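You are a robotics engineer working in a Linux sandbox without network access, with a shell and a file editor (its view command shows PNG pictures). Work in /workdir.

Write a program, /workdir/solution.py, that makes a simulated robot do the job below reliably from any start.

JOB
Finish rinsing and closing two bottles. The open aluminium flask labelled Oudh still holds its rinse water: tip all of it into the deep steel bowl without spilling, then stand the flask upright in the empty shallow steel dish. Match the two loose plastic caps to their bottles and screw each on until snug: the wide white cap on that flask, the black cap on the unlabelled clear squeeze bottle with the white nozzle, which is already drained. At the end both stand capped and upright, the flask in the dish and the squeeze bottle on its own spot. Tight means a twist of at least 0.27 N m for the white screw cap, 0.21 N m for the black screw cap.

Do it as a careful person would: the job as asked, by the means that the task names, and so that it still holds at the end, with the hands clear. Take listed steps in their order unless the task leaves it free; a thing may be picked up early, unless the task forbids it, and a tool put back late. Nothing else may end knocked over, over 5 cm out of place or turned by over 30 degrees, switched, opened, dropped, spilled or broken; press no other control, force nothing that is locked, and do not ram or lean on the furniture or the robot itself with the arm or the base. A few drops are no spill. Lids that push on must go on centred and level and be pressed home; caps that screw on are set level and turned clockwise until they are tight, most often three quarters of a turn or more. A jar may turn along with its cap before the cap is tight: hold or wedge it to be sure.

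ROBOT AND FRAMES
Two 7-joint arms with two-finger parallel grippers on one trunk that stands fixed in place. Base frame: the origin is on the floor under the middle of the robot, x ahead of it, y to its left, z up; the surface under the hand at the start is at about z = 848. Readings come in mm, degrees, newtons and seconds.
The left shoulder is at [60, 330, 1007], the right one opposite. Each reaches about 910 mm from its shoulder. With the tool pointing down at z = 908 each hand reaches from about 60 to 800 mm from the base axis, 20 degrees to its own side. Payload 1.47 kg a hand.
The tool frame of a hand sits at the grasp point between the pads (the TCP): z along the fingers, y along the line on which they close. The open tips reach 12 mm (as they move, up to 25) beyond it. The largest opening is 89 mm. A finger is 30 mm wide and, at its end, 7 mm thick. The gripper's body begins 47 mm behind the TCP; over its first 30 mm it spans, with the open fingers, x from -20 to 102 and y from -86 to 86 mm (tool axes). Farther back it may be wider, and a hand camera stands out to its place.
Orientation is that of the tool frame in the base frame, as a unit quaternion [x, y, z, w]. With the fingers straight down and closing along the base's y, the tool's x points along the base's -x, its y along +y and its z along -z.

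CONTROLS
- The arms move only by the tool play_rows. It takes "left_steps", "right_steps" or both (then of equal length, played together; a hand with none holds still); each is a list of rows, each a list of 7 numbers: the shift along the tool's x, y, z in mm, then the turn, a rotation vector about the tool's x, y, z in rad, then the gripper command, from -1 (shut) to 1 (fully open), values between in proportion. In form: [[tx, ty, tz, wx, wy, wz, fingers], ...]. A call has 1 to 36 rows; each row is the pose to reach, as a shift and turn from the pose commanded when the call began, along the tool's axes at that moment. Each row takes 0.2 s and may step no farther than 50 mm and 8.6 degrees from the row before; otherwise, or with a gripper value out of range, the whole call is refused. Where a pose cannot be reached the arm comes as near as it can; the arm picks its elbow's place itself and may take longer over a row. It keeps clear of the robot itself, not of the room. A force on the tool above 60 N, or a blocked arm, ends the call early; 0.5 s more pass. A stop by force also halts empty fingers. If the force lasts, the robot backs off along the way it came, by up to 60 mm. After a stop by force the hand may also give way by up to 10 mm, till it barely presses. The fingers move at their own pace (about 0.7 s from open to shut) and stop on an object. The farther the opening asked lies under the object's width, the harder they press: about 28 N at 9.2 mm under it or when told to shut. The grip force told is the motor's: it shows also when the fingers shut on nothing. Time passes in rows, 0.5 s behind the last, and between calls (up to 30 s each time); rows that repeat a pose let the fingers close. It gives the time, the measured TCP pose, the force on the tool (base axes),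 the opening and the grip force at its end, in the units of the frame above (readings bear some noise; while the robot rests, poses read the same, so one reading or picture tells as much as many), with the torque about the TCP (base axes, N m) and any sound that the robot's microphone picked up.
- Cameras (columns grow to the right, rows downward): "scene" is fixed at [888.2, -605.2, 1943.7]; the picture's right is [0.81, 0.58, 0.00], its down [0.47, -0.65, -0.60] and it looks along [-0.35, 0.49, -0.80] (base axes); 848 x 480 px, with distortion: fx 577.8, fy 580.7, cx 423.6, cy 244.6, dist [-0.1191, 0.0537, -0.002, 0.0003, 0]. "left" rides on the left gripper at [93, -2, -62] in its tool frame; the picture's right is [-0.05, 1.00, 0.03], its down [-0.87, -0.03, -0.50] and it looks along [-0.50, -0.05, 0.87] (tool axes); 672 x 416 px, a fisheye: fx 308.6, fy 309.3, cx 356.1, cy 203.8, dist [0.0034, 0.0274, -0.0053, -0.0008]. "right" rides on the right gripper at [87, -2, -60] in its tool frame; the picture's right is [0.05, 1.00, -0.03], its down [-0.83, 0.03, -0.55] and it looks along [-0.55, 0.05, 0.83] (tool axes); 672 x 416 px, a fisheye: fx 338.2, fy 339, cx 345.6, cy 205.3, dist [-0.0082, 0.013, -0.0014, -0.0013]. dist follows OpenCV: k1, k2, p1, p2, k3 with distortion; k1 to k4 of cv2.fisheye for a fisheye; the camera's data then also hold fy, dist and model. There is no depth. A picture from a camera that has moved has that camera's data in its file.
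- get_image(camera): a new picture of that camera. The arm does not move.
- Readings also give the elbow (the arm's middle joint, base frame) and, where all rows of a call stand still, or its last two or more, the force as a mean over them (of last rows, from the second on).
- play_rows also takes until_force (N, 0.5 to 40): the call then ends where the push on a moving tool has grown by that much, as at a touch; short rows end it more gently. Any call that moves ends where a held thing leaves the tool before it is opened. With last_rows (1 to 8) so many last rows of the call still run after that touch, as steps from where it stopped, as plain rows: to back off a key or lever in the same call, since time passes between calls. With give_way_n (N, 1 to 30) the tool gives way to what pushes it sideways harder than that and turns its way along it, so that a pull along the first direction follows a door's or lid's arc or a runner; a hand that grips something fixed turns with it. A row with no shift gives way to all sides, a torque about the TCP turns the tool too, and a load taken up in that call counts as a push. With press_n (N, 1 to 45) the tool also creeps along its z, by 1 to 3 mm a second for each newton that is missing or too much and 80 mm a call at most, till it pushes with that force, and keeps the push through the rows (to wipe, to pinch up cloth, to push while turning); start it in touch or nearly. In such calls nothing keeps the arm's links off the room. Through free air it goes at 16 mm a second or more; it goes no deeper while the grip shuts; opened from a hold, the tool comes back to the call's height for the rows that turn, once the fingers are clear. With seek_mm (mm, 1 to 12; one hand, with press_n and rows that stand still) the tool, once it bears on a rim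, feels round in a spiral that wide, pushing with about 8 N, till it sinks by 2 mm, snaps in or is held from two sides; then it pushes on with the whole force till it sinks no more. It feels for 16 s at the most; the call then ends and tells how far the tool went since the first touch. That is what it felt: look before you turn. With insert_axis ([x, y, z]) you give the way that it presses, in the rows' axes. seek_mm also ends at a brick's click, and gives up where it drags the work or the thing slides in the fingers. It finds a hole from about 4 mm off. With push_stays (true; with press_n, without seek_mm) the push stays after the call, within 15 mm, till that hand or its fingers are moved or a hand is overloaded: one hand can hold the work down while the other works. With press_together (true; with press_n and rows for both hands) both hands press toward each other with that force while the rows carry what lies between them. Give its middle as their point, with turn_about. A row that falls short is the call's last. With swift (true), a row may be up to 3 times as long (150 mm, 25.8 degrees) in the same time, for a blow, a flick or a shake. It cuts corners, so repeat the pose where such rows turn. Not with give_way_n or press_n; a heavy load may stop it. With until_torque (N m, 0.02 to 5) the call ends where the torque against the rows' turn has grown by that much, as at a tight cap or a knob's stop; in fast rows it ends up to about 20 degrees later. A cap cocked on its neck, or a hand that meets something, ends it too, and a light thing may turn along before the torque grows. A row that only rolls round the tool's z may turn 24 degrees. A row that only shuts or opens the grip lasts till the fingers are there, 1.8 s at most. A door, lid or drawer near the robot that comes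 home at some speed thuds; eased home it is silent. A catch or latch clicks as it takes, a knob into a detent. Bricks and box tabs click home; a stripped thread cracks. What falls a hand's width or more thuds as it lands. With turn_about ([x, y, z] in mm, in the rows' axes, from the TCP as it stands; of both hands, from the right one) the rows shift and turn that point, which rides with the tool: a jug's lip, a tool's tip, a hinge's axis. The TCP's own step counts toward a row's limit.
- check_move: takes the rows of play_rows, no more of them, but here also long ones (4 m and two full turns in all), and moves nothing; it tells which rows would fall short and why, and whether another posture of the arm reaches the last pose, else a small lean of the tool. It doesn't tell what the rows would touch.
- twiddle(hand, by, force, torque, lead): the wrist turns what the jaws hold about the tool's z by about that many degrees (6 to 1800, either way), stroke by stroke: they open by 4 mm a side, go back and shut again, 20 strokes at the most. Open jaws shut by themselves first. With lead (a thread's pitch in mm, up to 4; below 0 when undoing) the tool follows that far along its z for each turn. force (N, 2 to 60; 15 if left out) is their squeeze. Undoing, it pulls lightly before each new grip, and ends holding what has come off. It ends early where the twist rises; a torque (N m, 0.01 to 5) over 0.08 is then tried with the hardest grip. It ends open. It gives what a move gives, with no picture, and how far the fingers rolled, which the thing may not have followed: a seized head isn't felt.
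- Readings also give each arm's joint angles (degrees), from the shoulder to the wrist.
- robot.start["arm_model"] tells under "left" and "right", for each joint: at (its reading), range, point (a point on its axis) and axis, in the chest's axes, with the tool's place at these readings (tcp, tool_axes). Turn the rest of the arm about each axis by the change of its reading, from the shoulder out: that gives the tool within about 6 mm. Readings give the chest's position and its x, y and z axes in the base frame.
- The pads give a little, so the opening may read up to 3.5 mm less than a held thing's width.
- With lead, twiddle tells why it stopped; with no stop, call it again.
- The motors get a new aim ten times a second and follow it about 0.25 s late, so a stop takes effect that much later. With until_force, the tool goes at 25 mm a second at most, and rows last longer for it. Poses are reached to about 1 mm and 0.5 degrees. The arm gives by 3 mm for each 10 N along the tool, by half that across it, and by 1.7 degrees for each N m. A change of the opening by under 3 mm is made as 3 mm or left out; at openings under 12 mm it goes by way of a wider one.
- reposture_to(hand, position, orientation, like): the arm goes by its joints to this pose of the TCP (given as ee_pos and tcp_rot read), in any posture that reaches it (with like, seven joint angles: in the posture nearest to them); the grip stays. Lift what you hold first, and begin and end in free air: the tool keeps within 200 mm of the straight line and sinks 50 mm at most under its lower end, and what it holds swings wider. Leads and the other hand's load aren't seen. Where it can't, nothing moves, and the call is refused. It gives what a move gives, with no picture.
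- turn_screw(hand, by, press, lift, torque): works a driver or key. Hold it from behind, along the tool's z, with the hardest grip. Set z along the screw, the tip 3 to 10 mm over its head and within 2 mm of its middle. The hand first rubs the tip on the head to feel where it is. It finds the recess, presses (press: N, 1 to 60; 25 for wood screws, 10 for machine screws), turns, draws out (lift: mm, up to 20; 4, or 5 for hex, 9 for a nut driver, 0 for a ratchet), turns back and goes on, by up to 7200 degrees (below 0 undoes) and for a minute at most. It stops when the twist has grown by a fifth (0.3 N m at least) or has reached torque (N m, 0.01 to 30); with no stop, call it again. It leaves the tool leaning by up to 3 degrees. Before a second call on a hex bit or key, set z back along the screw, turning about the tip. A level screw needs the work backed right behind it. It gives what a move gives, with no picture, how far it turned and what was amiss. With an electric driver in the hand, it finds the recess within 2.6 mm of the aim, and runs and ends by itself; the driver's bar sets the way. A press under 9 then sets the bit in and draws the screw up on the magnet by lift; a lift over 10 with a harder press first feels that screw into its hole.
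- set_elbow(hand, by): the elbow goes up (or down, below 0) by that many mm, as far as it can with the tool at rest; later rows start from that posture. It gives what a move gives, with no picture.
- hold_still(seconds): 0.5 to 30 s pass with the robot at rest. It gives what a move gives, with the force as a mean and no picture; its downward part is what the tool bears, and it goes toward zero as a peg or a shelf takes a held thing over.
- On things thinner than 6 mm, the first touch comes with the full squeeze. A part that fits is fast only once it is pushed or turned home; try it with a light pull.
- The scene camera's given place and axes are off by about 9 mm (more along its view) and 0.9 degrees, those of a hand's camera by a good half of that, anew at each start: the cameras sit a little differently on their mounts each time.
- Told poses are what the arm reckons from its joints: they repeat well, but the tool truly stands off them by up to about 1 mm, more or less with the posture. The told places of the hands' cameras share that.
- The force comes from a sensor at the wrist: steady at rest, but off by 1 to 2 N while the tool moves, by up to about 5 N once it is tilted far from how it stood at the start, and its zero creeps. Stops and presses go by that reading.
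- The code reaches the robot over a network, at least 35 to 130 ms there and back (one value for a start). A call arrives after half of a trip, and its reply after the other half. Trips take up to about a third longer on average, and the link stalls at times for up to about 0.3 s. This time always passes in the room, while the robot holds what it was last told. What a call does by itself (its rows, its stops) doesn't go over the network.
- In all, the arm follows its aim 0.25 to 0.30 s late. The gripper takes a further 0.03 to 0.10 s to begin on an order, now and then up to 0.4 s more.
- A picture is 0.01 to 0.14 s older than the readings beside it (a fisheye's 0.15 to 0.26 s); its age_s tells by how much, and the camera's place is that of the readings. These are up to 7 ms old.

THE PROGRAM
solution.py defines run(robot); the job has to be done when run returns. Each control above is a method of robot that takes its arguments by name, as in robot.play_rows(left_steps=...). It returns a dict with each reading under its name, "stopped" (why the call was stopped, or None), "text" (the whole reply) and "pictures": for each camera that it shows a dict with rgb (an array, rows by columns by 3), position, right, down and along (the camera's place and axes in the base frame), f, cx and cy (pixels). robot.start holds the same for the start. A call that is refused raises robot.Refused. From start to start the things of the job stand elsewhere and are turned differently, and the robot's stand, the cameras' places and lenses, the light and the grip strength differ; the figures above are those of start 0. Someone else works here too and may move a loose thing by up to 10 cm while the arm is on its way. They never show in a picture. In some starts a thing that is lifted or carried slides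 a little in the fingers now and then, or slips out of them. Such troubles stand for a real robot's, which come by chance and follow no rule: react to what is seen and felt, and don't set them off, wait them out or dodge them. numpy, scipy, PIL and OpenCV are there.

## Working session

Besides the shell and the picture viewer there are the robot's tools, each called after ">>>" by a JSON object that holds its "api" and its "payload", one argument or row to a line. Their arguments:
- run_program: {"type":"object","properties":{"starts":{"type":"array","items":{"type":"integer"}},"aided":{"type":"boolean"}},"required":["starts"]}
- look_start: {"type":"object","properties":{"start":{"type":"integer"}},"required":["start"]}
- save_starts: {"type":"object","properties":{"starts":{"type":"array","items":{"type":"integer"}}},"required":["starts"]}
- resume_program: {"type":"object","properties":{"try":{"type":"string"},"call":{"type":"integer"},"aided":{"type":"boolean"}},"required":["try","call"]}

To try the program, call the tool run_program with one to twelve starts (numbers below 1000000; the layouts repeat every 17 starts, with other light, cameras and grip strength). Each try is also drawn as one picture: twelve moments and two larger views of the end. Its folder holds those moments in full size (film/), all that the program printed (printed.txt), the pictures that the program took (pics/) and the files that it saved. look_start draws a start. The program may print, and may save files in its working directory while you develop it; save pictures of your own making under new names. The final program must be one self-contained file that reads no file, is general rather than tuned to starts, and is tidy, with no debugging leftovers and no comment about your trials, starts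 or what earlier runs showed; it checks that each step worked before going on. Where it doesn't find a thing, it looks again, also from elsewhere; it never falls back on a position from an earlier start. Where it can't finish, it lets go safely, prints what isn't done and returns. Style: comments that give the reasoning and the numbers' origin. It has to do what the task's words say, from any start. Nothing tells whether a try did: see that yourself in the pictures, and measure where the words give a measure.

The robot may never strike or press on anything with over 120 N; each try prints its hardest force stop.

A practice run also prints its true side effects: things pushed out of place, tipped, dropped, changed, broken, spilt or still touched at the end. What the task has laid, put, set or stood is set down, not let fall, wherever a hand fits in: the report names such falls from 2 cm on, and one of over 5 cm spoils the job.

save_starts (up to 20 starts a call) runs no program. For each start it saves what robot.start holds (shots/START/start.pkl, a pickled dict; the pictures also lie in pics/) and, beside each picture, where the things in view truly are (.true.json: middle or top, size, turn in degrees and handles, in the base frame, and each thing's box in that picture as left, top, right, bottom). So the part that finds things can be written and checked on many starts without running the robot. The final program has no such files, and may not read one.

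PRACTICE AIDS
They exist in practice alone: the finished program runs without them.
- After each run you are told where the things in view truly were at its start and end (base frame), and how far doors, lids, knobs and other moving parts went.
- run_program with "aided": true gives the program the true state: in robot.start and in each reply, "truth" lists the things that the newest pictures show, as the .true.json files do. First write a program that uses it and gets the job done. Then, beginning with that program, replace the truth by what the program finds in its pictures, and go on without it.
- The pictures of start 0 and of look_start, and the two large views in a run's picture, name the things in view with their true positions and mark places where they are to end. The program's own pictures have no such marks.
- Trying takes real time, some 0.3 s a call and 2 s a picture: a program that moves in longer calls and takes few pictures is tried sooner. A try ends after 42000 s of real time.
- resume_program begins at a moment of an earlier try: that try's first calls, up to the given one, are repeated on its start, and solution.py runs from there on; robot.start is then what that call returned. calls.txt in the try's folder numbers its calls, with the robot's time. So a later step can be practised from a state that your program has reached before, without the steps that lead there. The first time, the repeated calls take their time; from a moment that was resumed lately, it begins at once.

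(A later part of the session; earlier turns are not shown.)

View /workdir/m0.png

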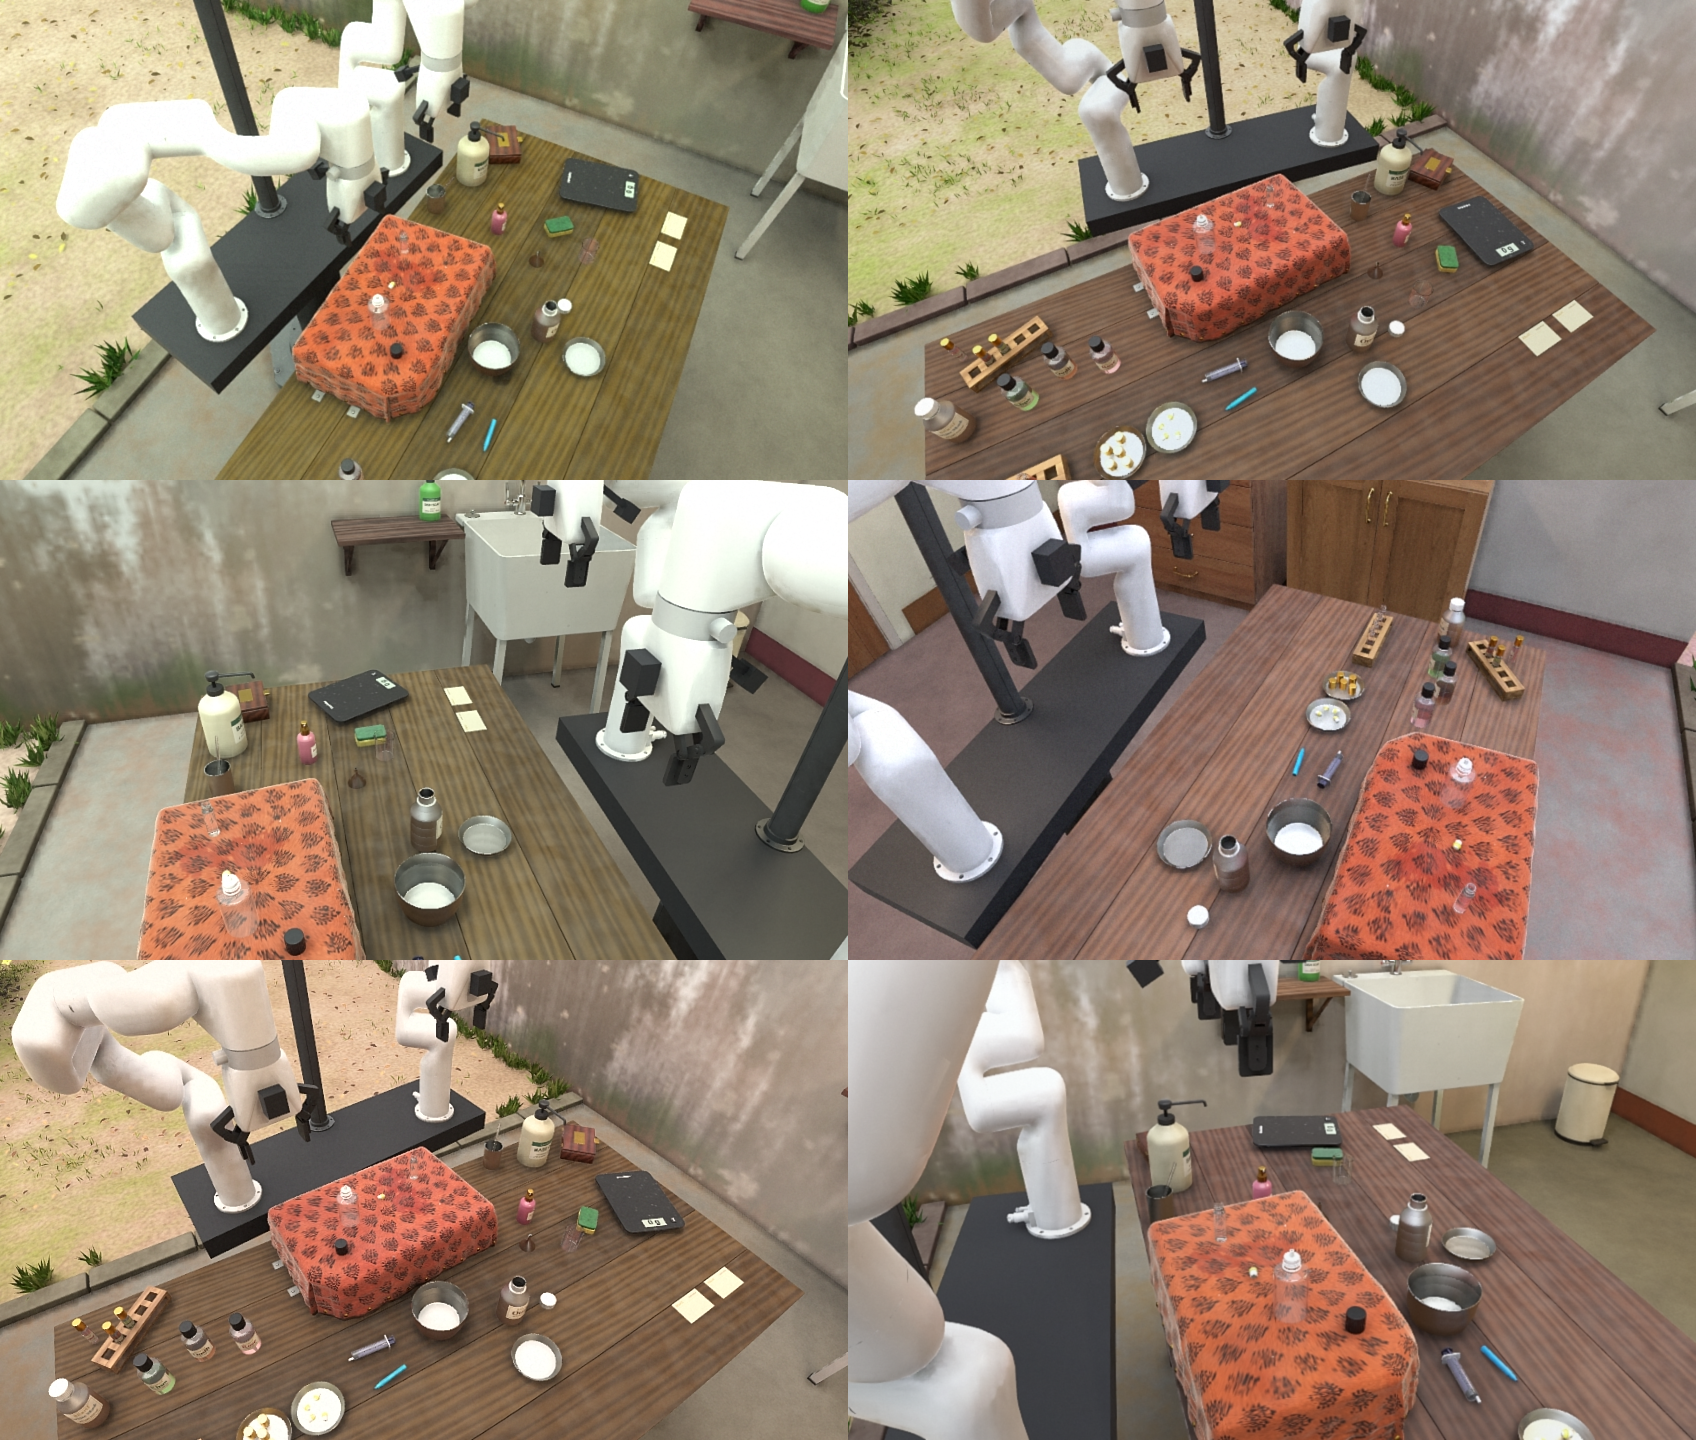

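View /workdir/m1.png

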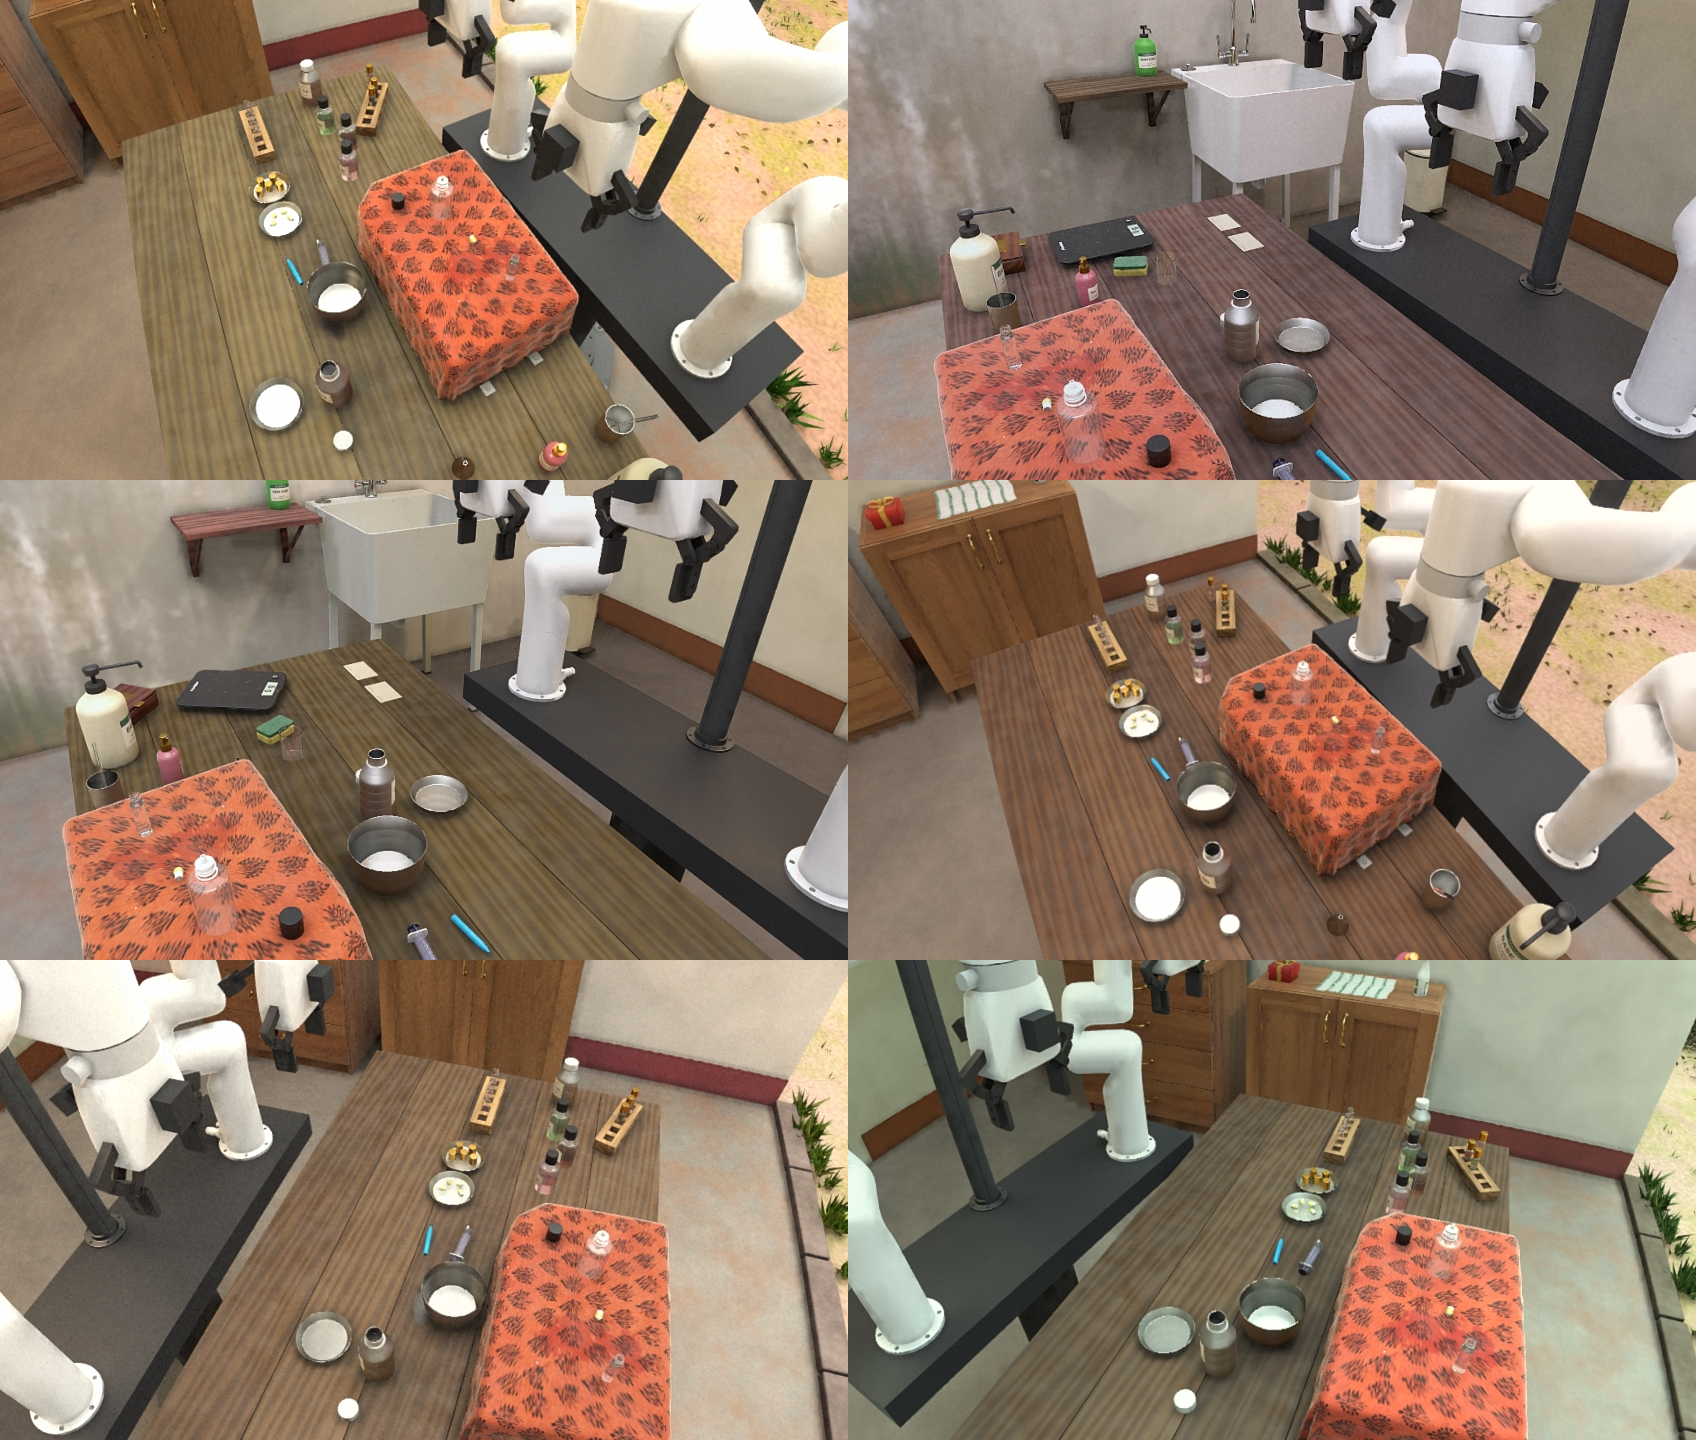

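View /workdir/m2.png

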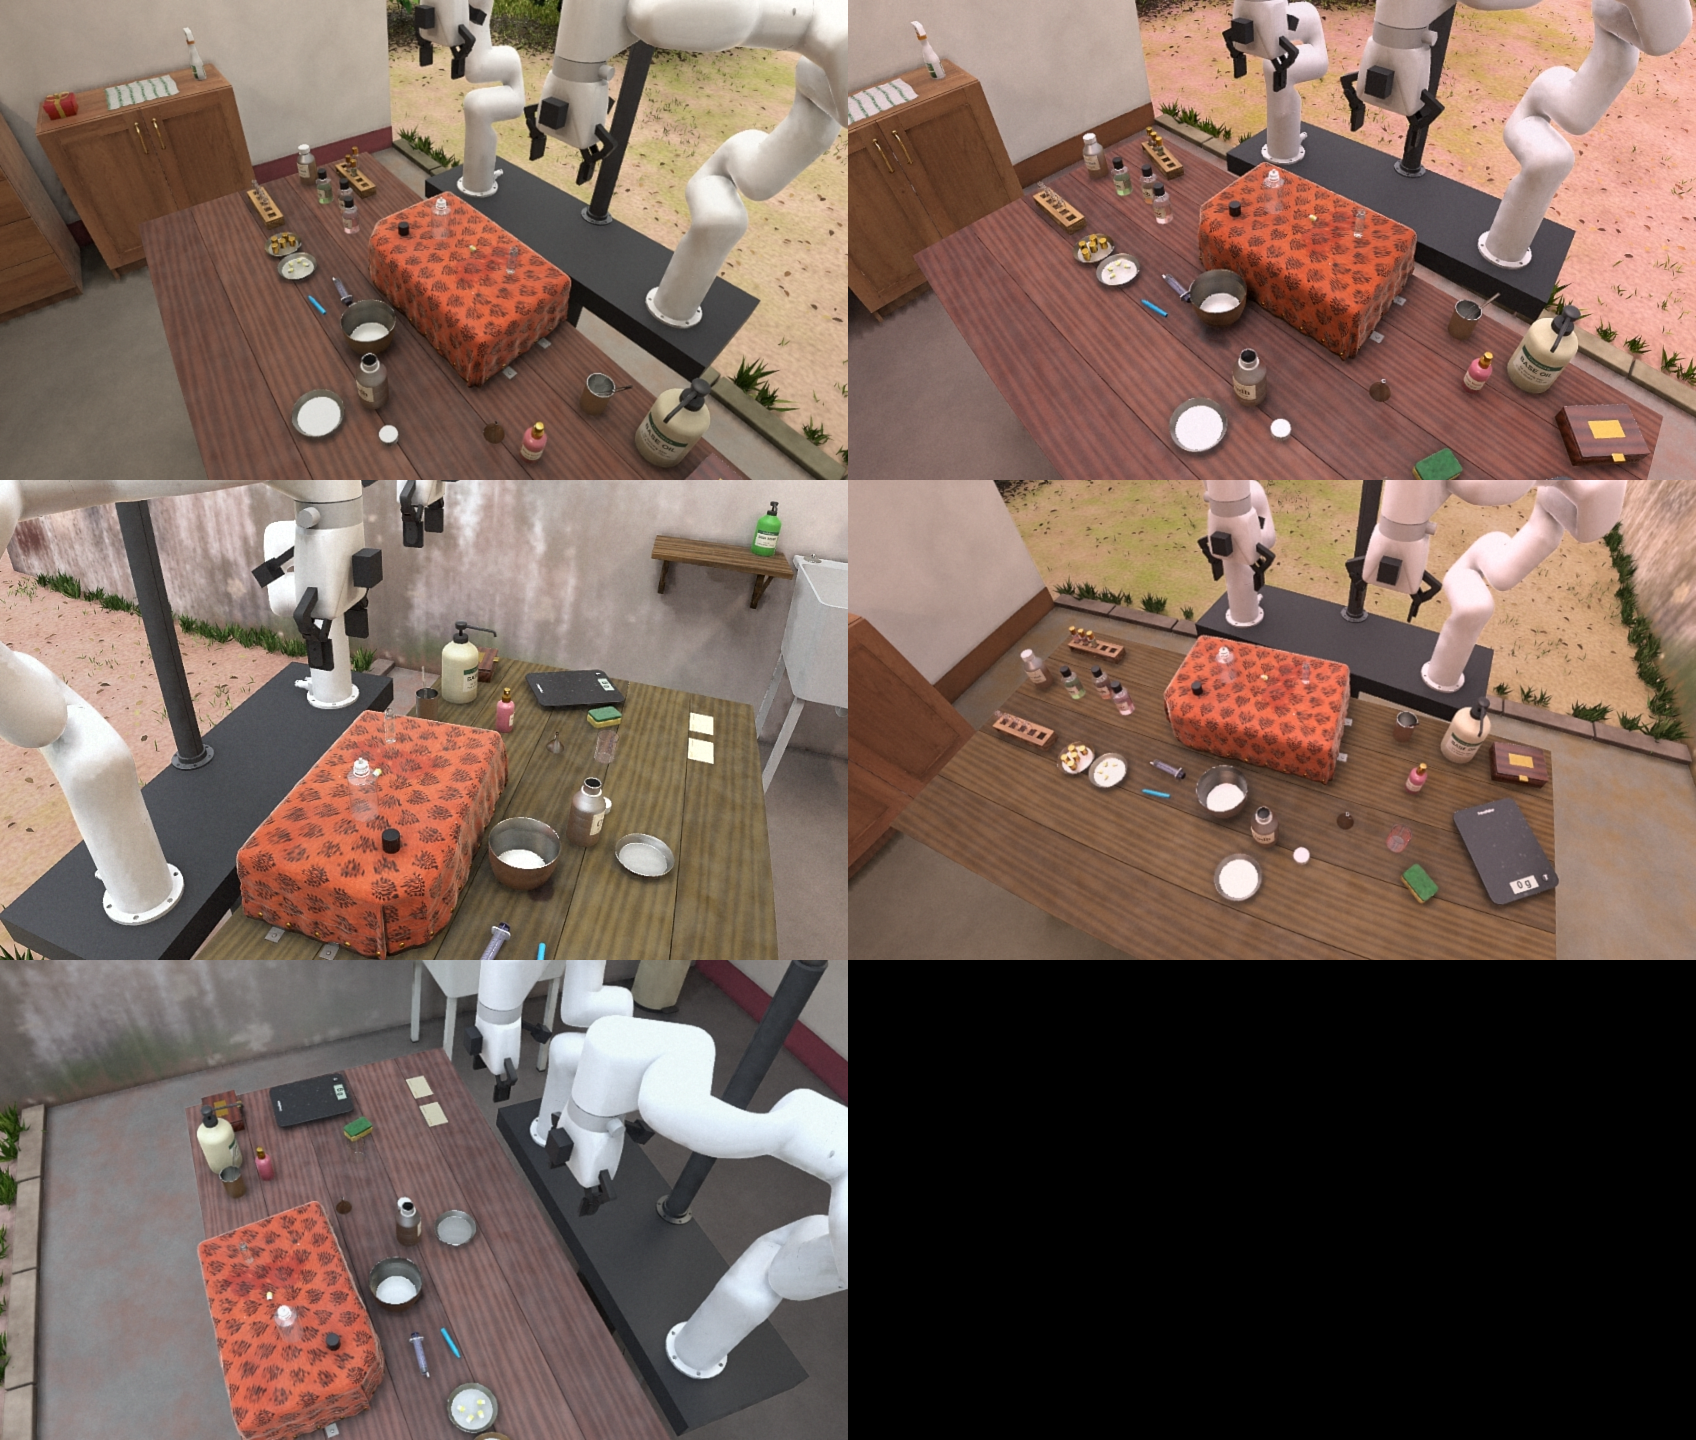

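>>> {"api": "look_start", "payload": {
  "start": 2
}}

```text
time: 0.0
left_ee_pos: [361.6, 149.7, 1133.9]
left_tcp_rot: [0.001, 1.0, 0.001, 0.0]
left_wrist_force: [0.0, 0.0, 0.0]
left_ft_torque: [0.0, 0.0, 0.0]
left_finger_gap: 88.8
left_gripper_force: 0.0
left_joint angles: [57.6, -24.7, -19.6, 111.7, -8.1, 91.8, -140.7]
left_elbow: [33.1, 404.9, 1294.0]
right_ee_pos: [340.6, -193.0, 1219.0]
right_tcp_rot: [0.001, 1.0, 0.001, 0.0]
right_wrist_force: [0.0, 0.0, 0.0]
right_ft_torque: [0.0, 0.0, 0.0]
right_finger_gap: 88.8
right_gripper_force: 0.2
right_joint angles: [70.8, -29.0, -27.2, 97.3, -13.4, 108.4, -137.6]
right_elbow: [49.1, -434.0, 1286.0]
chest position: [0.1, 0.1, 1006.9]
chest axes: [[1.0, -0.0001, 0.0], [0.0001, 1.0, 0.0], [0.0, 0.0, 1.0]]
pictures: runs/002_start2/pics/000_scene.png, runs/002_start2/pics/000_right.png, runs/002_start2/pics/000_left.png
```

```bash
cd /workdir; python3 -c "
import cv2,numpy as np
ims=[np.hstack([cv2.imread(f'shots/{s}/pics/000_{c}.png') for c in ('right','left')]) for s in (1,3,8)]
cv2.imwrite('m.png',np.vstack(ims))
"; cat shots/2/pics/000_right.true.json; echo; cat shots/2/pics/000_left.true.json
```

```text
{"time_s": 0.0, "things": [{"name": "aluminium flask", "centre": [557.0, -153.0, 775.0], "size": [58.0, 58.0, 123.0], "yaw": -89.0, "tilt": 0, "foot_top_z": [714.0, 837.0], "box": [361, 193, 396, 249]}, {"name": "steel wash bowl", "centre": [581.0, -10.0, 747.0], "size": [116.0, 113.0, 65.0], "yaw": 106.0, "tilt": 0, "foot_top_z": [714.0, 779.0], "box": [422, 192, 484, 257]}, {"name": "steel drip dish", "centre": [447.0, -136.0, 723.0], "size": [100.0, 100.0, 17.0], "yaw": -89.0, "tilt": 0, "foot_top_z": [714.0, 731.0], "box": [356, 125, 414, 180]}, {"name": "plain plastic bottle", "centre": [862.0, 74.0, 890.0],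 "size": [46.0, 46.0, 92.0], "yaw": -89.0, "tilt": 0, "foot_top_z": [844.0, 936.0]}]}
{"time_s": 0.0, "things": [{"name": "aluminium flask", "centre": [557.0, -153.0, 775.0], "size": [58.0, 58.0, 123.0], "yaw": -89.0, "tilt": 0, "foot_top_z": [714.0, 837.0], "box": [155, 203, 207, 263]}, {"name": "steel wash bowl", "centre": [581.0, -10.0, 747.0], "size": [116.0, 113.0, 65.0], "yaw": 106.0, "tilt": 0, "foot_top_z": [714.0, 779.0], "box": [222, 207, 293, 278]}, {"name": "steel drip dish", "centre": [447.0, -136.0, 723.0], "size": [100.0, 100.0, 17.0], "yaw": -89.0, "tilt": 0, "foot_top_z": [714.0, 731.0], "box": [160, 134, 212, 192]}, {"name": "plain plastic bottle", "centre": [862.0, 74.0, 890.0], "size": [46.0, 46.0, 92.0], "yaw": -89.0, "tilt": 0, "foot_top_z": [844.0, 936.0], "box": [293, 374, 323, 419]}]}
```

View /workdir/m.png

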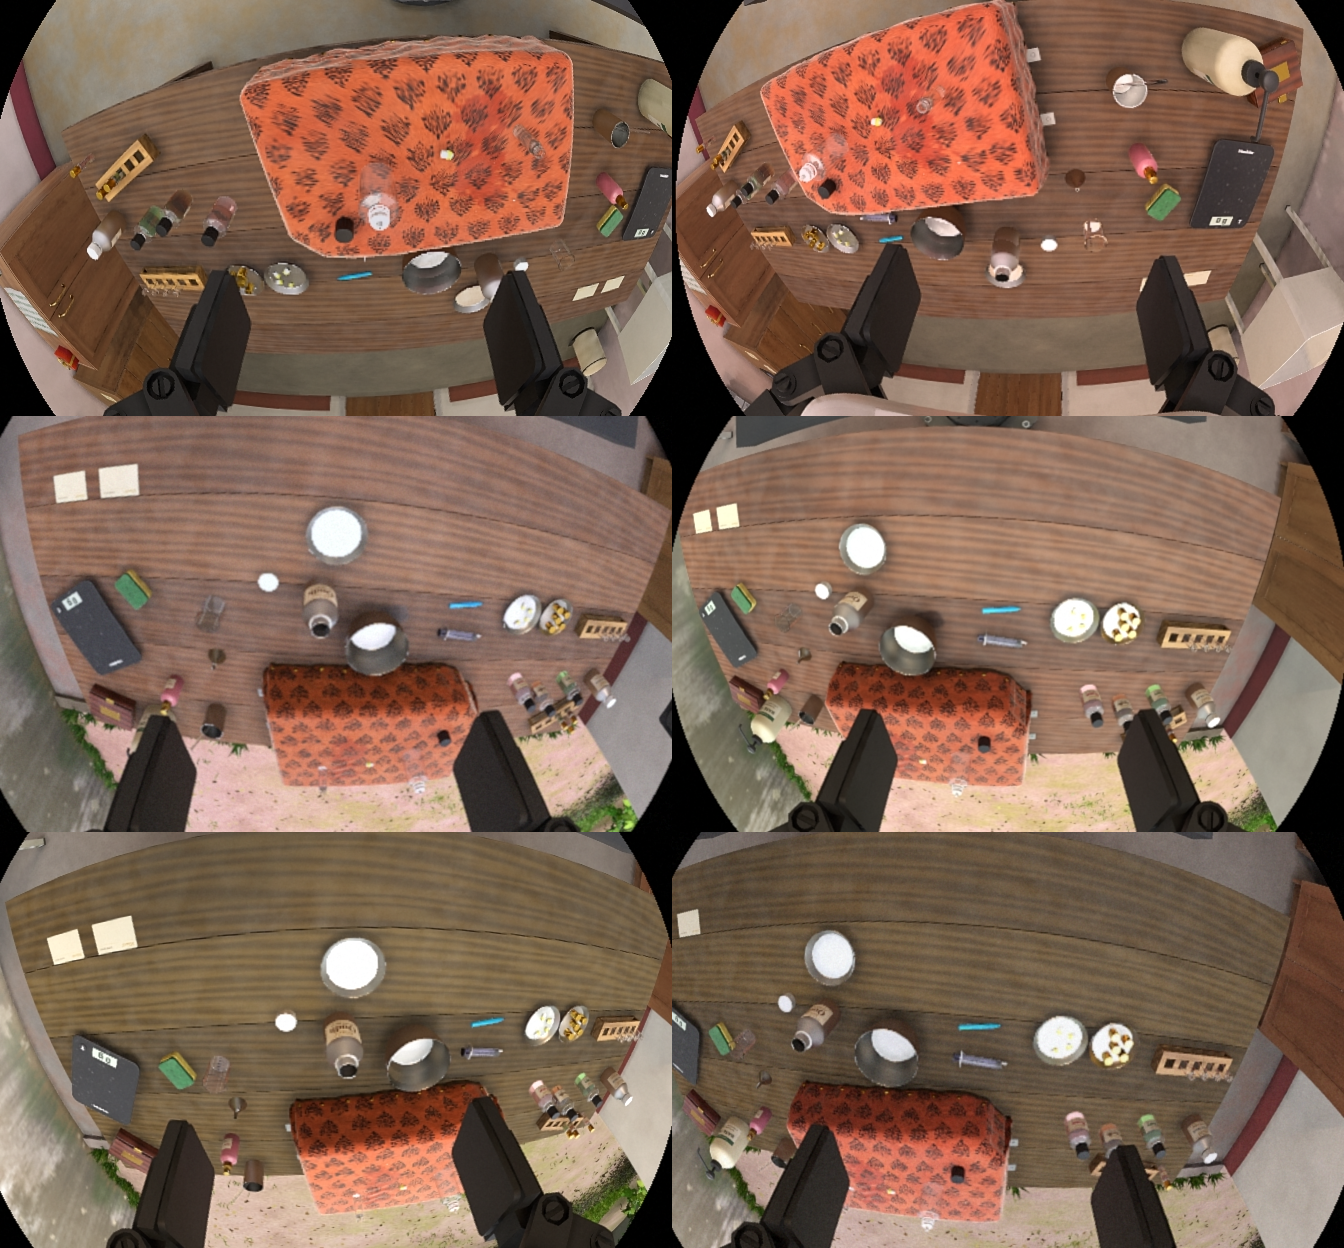

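```bash
mkdir -p /workdir/dev; cd /workdir/dev; cat > geo.py <<'E'
import numpy as np, cv2, json, pickle
from scipy.spatial.transform import Rotation as Rot
class Cam:
    def __init__(s,p):
        s.rgb=p.get('rgb'); s.pos=np.array(p['position'],float)
        R=np.array([p['right'],p['down'],p['along']],float).T
        u,_,vt=np.linalg.svd(R); s.R=u@vt
        s.f=np.array([p['f'],p['fy']]); s.c=np.array([p['cx'],p['cy']]); s.k=np.array(p['dist'],float); s.fish=p['model']=='fisheye'
    def project(s,P):
        q=(np.asarray(P,float)-s.pos)@s.R
        x,y,z=q[...,0],q[...,1],q[...,2]; k=s.k
        if s.fish:
            r=np.hypot(x,y)+1e-9; t=np.arctan2(r,z); t2=t*t
            g=t*(1+t2*(k[0]+t2*(k[1]+t2*(k[2]+t2*k[3]))))/r
            return np.stack([x*g,y*g],-1)*s.f+s.c
        x=x/z;y=y/z;r2=x*x+y*y; g=1+r2*(k[0]+r2*(k[1]+r2*k[4]))
        return np.stack([x*g+2*k[2]*x*y+k[3]*(r2+2*x*x),y*g+k[2]*(r2+2*y*y)+2*k[3]*x*y],-1)*s.f+s.c
    def rays(s,uv):
        m=(np.asarray(uv,float)-s.c)/s.f; k=s.k
        if s.fish:
            rd=np.linalg.norm(m,axis=-1)+1e-9; t=rd.copy()
            for _ in range(12):
                t2=t*t; t=rd/(1+t2*(k[0]+t2*(k[1]+t2*(k[2]+t2*k[3]))))
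            d=np.concatenate([m*(np.sin(t)/rd)[...,None],np.cos(t)[...,None]],-1)
        else:
            u=cv2.undistortPoints(m.reshape(-1,1,2),np.eye(3),k).reshape(m.shape)
            d=np.concatenate([u,np.ones(u.shape[:-1]+(1,))],-1); d/=np.linalg.norm(d,axis=-1,keepdims=True)
        return d@s.R.T
    def on_plane(s,uv,z):
        d=s.rays(uv); return s.pos+d*((z-s.pos[2])/d[...,2])[...,None]
def ortho(c,z,xr=(200,1000),yr=(-550,550),res=1.0):
    X,Y=np.meshgrid(np.arange(xr[1],xr[0],-res),np.arange(yr[1],yr[0],-res),indexing='ij')
    uv=c.project(np.stack([X,Y,np.full_like(X,z)],-1)).astype(np.float32)
    return cv2.remap(c.rgb,uv[...,0],uv[...,1],cv2.INTER_CUBIC)
def start(s): return pickle.load(open(f'/workdir/shots/{s}/start.pkl','rb'))
def truth(s):
    T={}
    for c in ['scene','left','right']:
        for t in json.load(open(f'/workdir/shots/{s}/pics/000_{c}.true.json'))['things']: T[t['name']]=t
    return T
def loadpic(path):
    p=json.load(open(path[:-4]+'.json')); p['rgb']=cv2.imread(path)[...,::-1].copy(); return Cam(p)
def save(name,rgb): cv2.imwrite('/workdir/dev/'+name,np.ascontiguousarray(rgb[...,::-1]))
E
python3 -c "
from geo import *
out=[]
for s,c in ((0,'scene'),(3,'right')):
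    st=start(s); z=truth(s)['aluminium flask']['foot_top_z'][0]
    o=ortho(Cam(st['pictures'][c]),z,res=1.25)
    for x in range(200,1001,100): cv2.line(o,(0,int((1000-x)/1.25)),(2000,int((1000-x)/1.25)),(0,255,255),1); cv2.putText(o,str(x),(0,int((1000-x)/1.25)),0,.4,(255,255,255))
    for y in range(-500,501,100): cv2.line(o,(int((550-y)/1.25),0),(int((550-y)/1.25),2000),(0,255,255),1); cv2.putText(o,str(y),(int((550-y)/1.25),12),0,.4,(255,255,255))
    out.append(o)
save('m.png',np.hstack(out))
a=start(2)['pictures']['scene']['rgb'][0:330,500:848]; b=start(14)['pictures']['scene']['rgb'][0:220,230:462]
save('m2.png',np.hstack([cv2.resize(a,None,fx=2,fy=2,interpolation=cv2.INTER_CUBIC),cv2.resize(b,None,fx=3,fy=3,interpolation=cv2.INTER_CUBIC)]))
"
```

```text
(no output)
```

View /workdir/dev/m.png

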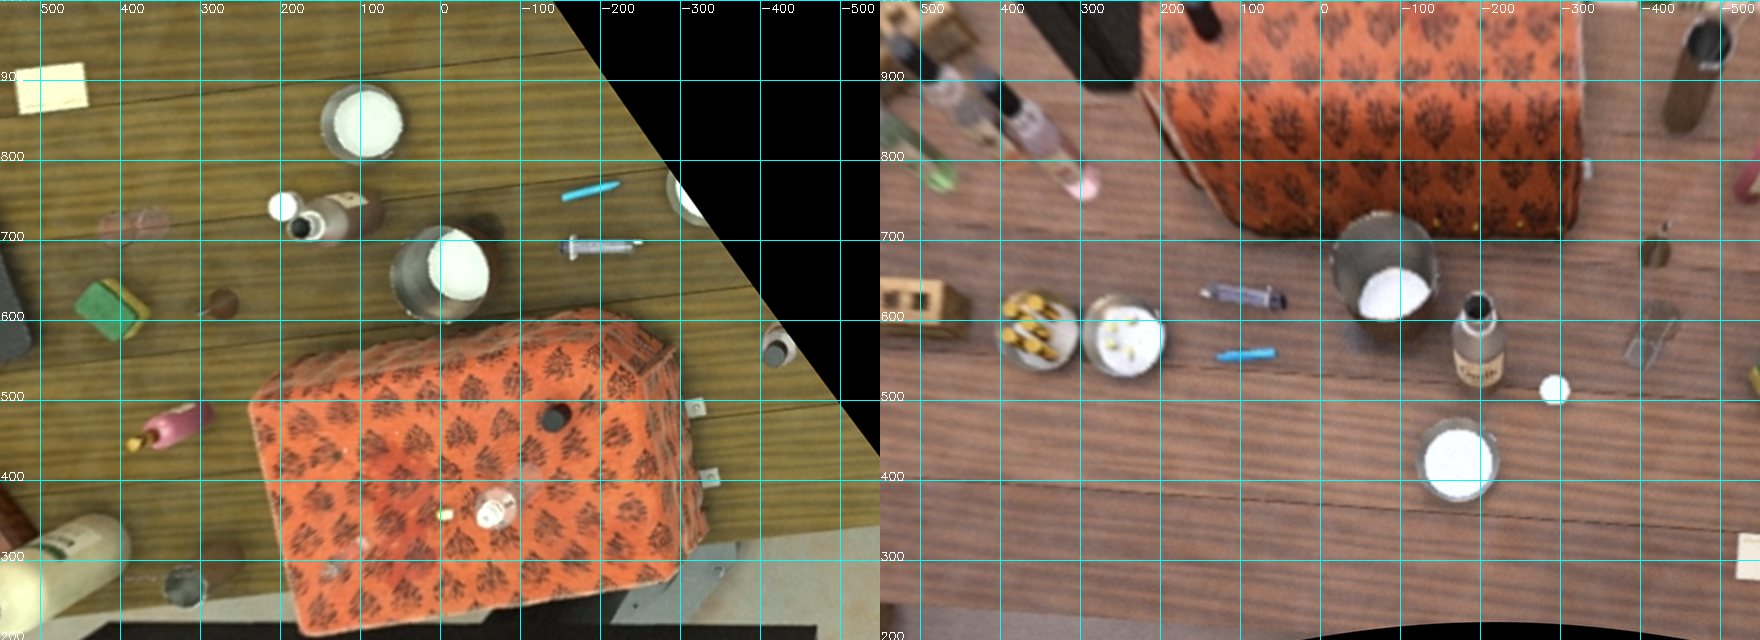

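View /workdir/dev/m2.png

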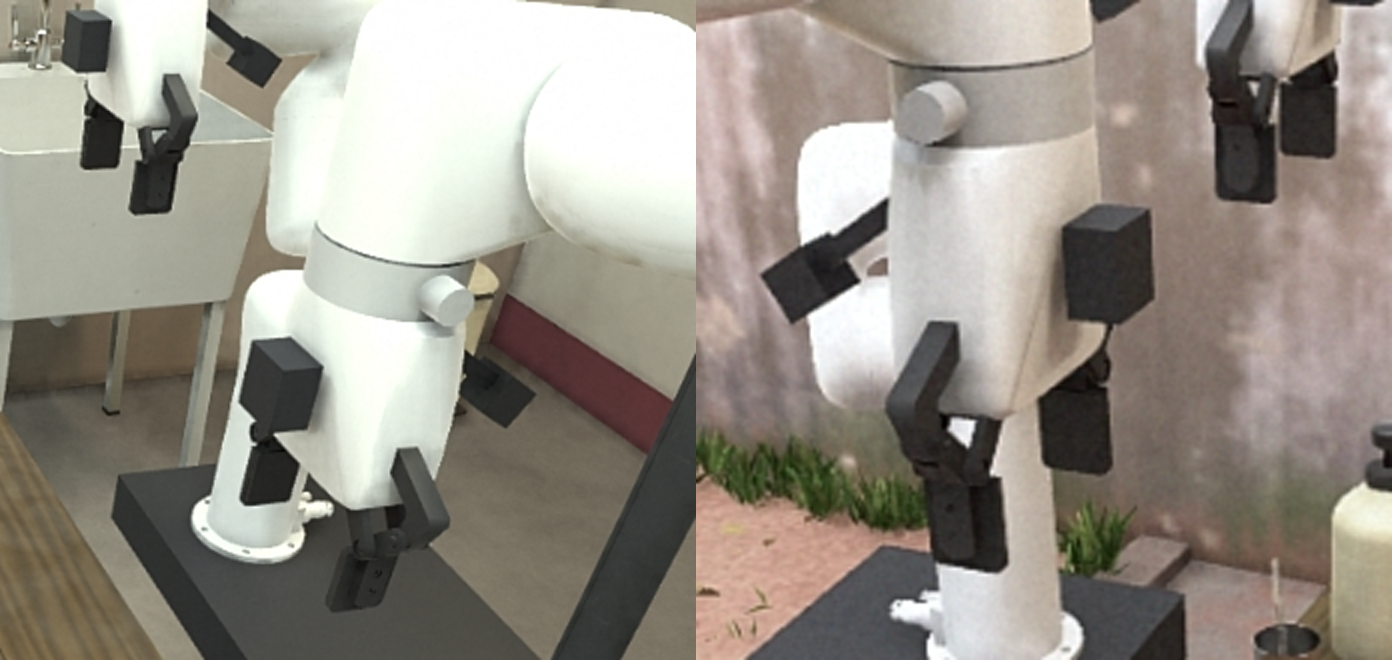

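```bash
cd /workdir/dev; cat > lib0.py <<'E'
import numpy as np, cv2, json, pickle, math
from scipy.spatial.transform import Rotation as Rot
def toolR(az,pitch,roll=0.0):
    """z leans by pitch (deg from straight down) toward azimuth az; roll 0: camera on the far/top side"""
    base=np.diag([1.,-1.,-1.])
    return Rot.from_euler('z',az,degrees=True).as_matrix()@Rot.from_euler('y',-pitch,degrees=True).as_matrix()@base@Rot.from_euler('z',roll,degrees=True).as_matrix()
class Arms:
    def __init__(s,robot):
        s.r=robot; s.last=robot.start; s.grip={'left':1.0,'right':1.0}; s.log=[]
    def pose(s,h):
        return np.array(s.last[h+'_ee_pos'],float),Rot.from_quat(s.last[h+'_tcp_rot']).as_matrix()
    def call(s,name,**k):
        r=getattr(s.r,name)(**k)
        if 'left_ee_pos' in r: s.last=r
        return r
    def show(s,h,tag=''):
        r=s.last; print(tag,'t',r['time'],h,r[h+'_ee_pos'],r[h+'_tcp_rot'],'F',r[h+'_wrist_force'],'T',r[h+'_ft_torque'],'gap',r[h+'_finger_gap'],r[h+'_gripper_force'],'q',r[h+'_joint angles'],r.get('stopped'))
    def rows(s,h,poses,grip=None):
        p0,R0=s.pose(h); g=s.grip[h] if grip is None else grip
        return [list(map(float,[*(R0.T@(p-p0)),*Rot.from_matrix(R0.T@R).as_rotvec(),g])) for p,R in poses]
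    def line(s,h,p,R=None,step=40,turn=7,**k):
        p=np.array(p,float)
        while True:
            p0,R0=s.pose(h); R1=R0 if R is None else R
            w=Rot.from_matrix(R0.T@R1).as_rotvec()
            n=max(1,math.ceil(np.linalg.norm(p-p0)/step),math.ceil(np.degrees(np.linalg.norm(w))/turn))
            P=[(p0+(p-p0)*i/n,R0@Rot.from_rotvec(w*i/n).as_matrix()) for i in range(1,n+1)]
            r=s.call('play_rows',**{h+'_steps':s.rows(h,P[:36])},**k)
            if n<=36 or r['stopped']: return r
    def fingers(s,h,gap):
        s.grip[h]=float(np.clip(gap/44.5-1,-1,1))
        return s.call('play_rows',**{h+'_steps':[[0,0,0,0,0,0,s.grip[h]]]*2})
    def repo(s,h,p,R,like=None):
        k={} if like is None else {'like':list(map(float,like))}
        return s.call('reposture_to',hand=h,position=list(map(float,p)),orientation=list(map(float,Rot.from_matrix(R).as_quat())),**k)
    def pic(s,c):
        return s.r.get_image(camera=c)
E
cat > e1.py <<'E'
def run(robot):
    A=Arms(robot)
    print([m for m in dir(robot) if not m.startswith('_')])
    print(robot.start.get('truth'))
    r=A.line('left',[400,200,1150]); print(r['text']); print({k:(list(v) if k=='pictures' else v) for k,v in r.items() if k!='text'})
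    r=robot.check_move(left_steps=[[-500,0,200,0,0,0,1]]); print(r)
    # hands look at each other
    A.repo('right',[450,-120,1100],toolR(90,90,0)); A.show('right')
    A.repo('left',[520,60,1050],toolR(0,0,0)); A.show('left')
    r=A.pic('right'); print(r['text'],list(r)); A.pic('scene')
    A.line('right',[450,-150,1100],toolR(90,110,0)); A.show('right')
    A.pic('right')
    A.fingers('left',26); A.show('left'); A.pic('right'); A.pic('left')
    A.line('left',[520,60,1050],toolR(90,0,0)); A.show('left'); A.pic('right')
    A.fingers('left',89); A.pic('right');  A.pic('left')
    A.fingers('left',0); A.pic('right');  A.pic('left')
E
cat lib0.py e1.py > ../solution.py
```

```text
(no output)
```

>>> {"api": "run_program", "payload": {
  "starts": [3],
  "aided": true
}}

```text
start 3: the program ran to its end; ended at 18 s after 19 calls; force stops 0; side effects: none; picture: runs/003_start3/film.png
truly, at the start (base frame, mm): aluminium flask middle [534.0, -194.0, 784.0], turned -94.0 degrees; steel wash bowl middle [618.0, -90.0, 756.0], turned -107.0 degrees; steel drip dish middle [425.0, -167.0, 732.0], turned -94.0 degrees; plain plastic bottle middle [858.0, 4.0, 899.0], turned -94.0 degrees
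truly, at the end (base frame, mm): aluminium flask middle [534.0, -194.0, 784.0], turned -94.0 degrees; steel wash bowl middle [618.0, -90.0, 756.0], turned -107.0 degrees; steel drip dish middle [425.0, -167.0, 732.0], turned -94.0 degrees; plain plastic bottle middle [858.0, 4.0, 899.0], turned -94.0 degrees; felt pen middle [558.0, 96.0, 727.0], turned 4.0 degrees; black screw cap middle [791.0, 59.0, 866.0], turned -94.0 degrees; syringe plunger middle [626.0, 84.0, 732.0], slid to -0.0 (shut 0.0, open 58.0); syringe middle [630.0, 102.0, 732.0], turned -100.0 degrees; white nozzle middle [858.0, 4.0, 945.0], turned -94.0 degrees; roller plug middle [558.0, 235.0, 733.0], turned 103.0 degrees; roller plug middle [599.0, 232.0, 733.0], turned 10.0 degrees; steel plug dish middle [578.0, 239.0, 731.0], turned -94.0 degrees; roller plug middle [569.0, 257.0, 733.0], turned 36.0 degrees; roller plug middle [591.0, 256.0, 733.0], turned 77.0 degrees; white screw cap middle [508.0, -283.0, 731.0], turned -94.0 degrees; gold cap middle [560.0, 337.0, 738.0], turned -94.0 degrees
truly, parts that move: syringe plunger slides from 0 (shut) to 58 (open) mm: -0 at the start, -0 to -0 on the way, -0 at the end
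 -107.0, 'tilt': 0, 'foot_top_z': [723.0, 788.0]}, {'name': 'steel drip dish', 'centre': [425.0, -167.0, 732.0], 'size': [100.0, 100.0, 17.0], 'yaw': -94.0, 'tilt': 0, 'foot_top_z': [723.0, 740.0]}, {'name': 'plain plastic bottle', 'centre': [858.0, 4.0, 899.0], 'size': [46.0, 46.0, 92.0], 'yaw': -94.0, 'tilt': 0, 'foot_top_z': [853.0, 945.0]}, {'name': 'roller plug', 'centre': [558.0, 235.0, 733.0], 'size': [12.0, 12.0, 16.0], 'yaw': 103.0, 'tilt': 80, 'foot_top_z': [724.0, 742.0]}], 'pictures': []}
{'stopped': None, 'text': 'left hand would fall short: row 1 (row 1: the arm is stretched; short by 197.0 mm and 0.0 degrees; no clear posture reaches the last pose from here)', 'left hand would fall short': 'row 1 (row 1: the arm is stretched; short by 197.0 mm and 0.0 degrees; no clear posture reaches the last pose from here)', 'truth': [{'name': 'aluminium flask', 'centre': [534.0, -194.0, 784.0], 'size': [58.0, 58.0, 123.0], 'yaw': -94.0, 'tilt': 0, 'foot_top_z': [723.0, 846.0]}, {'name': 'steel wash bowl', 'centre': [618.0, -90.0, 756.0], 'size': [116.0, 113.0, 65.0], 'yaw': -107.0, 'tilt': 0, 'foot_top_z': [723.0, 788.0]}, {'name': 'steel drip dish', 'centre': [425.0, -167.0, 732.0], 'size': [100.0, 100.0, 17.0], 'yaw': -94.0, 'tilt': 0, 'foot_top_z': [723.0, 740.0]}, {'name': 'plain plastic bottle', 'centre': [858.0, 4.0, 899.0], 'size': [46.0, 46.0, 92.0], 'yaw': -94.0, 'tilt': 0, 'foot_top_z': [853.0, 945.0]}, {'name': 'roller plug', 'centre': [558.0, 235.0, 733.0], 'size': [12.0, 12.0, 16.0], 'yaw': 103.0, 'tilt': 80, 'foot_top_z': [724.0, 742.0]}], 'pictures': {}}
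 t 3.5 right [449.5, -120.1, 1099.5] [-0.5, -0.5, -0.5, 0.501] F [0.8, -0.7, -0.2] T [0.03, 0.02, 0.13] gap 88.8 0.1 q [84.6, -49.6, -74.2, 138.7, 56.0, 51.4, -116.5] None
 t 7.8 left [520.3, 60.0, 1049.5] [1.0, 0.002, 0.0, -0.001] F [-0.3, 0.2, -0.1] T [-0.03, -0.04, 0.01] gap 88.8 0.0 q [40.1, 11.0, -10.9, 90.0, 2.1, 79.2, 29.2] None
taken ['stopped', 'text', 'taken', 'truth', 'pictures']
 t 9.2 right [450.5, -150.0, 1099.9] [-0.405, -0.405, -0.579, 0.58] F [0.6, -0.6, -0.3] T [0.0, -0.02, 0.1] gap 88.8 0.0 q [89.4, -63.7, -86.8, 139.8, 59.8, 56.9, -128.9] None
 t 10.7 left [520.2, 60.1, 1049.8] [1.0, 0.001, 0.0, 0.0] F [0.2, -0.2, -0.2] T [0.02, 0.02, 0.01] gap 25.5 0.1 q [40.1, 11.0, -10.9, 90.0, 2.1, 79.2, 29.1] None
 t 14.1 left [519.3, 59.9, 1050.4] [0.708, 0.706, 0.001, 0.001] F [0.1, -0.1, -0.1] T [0.01, 0.01, -0.01] gap 25.5 0.2 q [49.1, 11.2, -21.0, 90.3, 4.0, 79.1, 117.6] None
```

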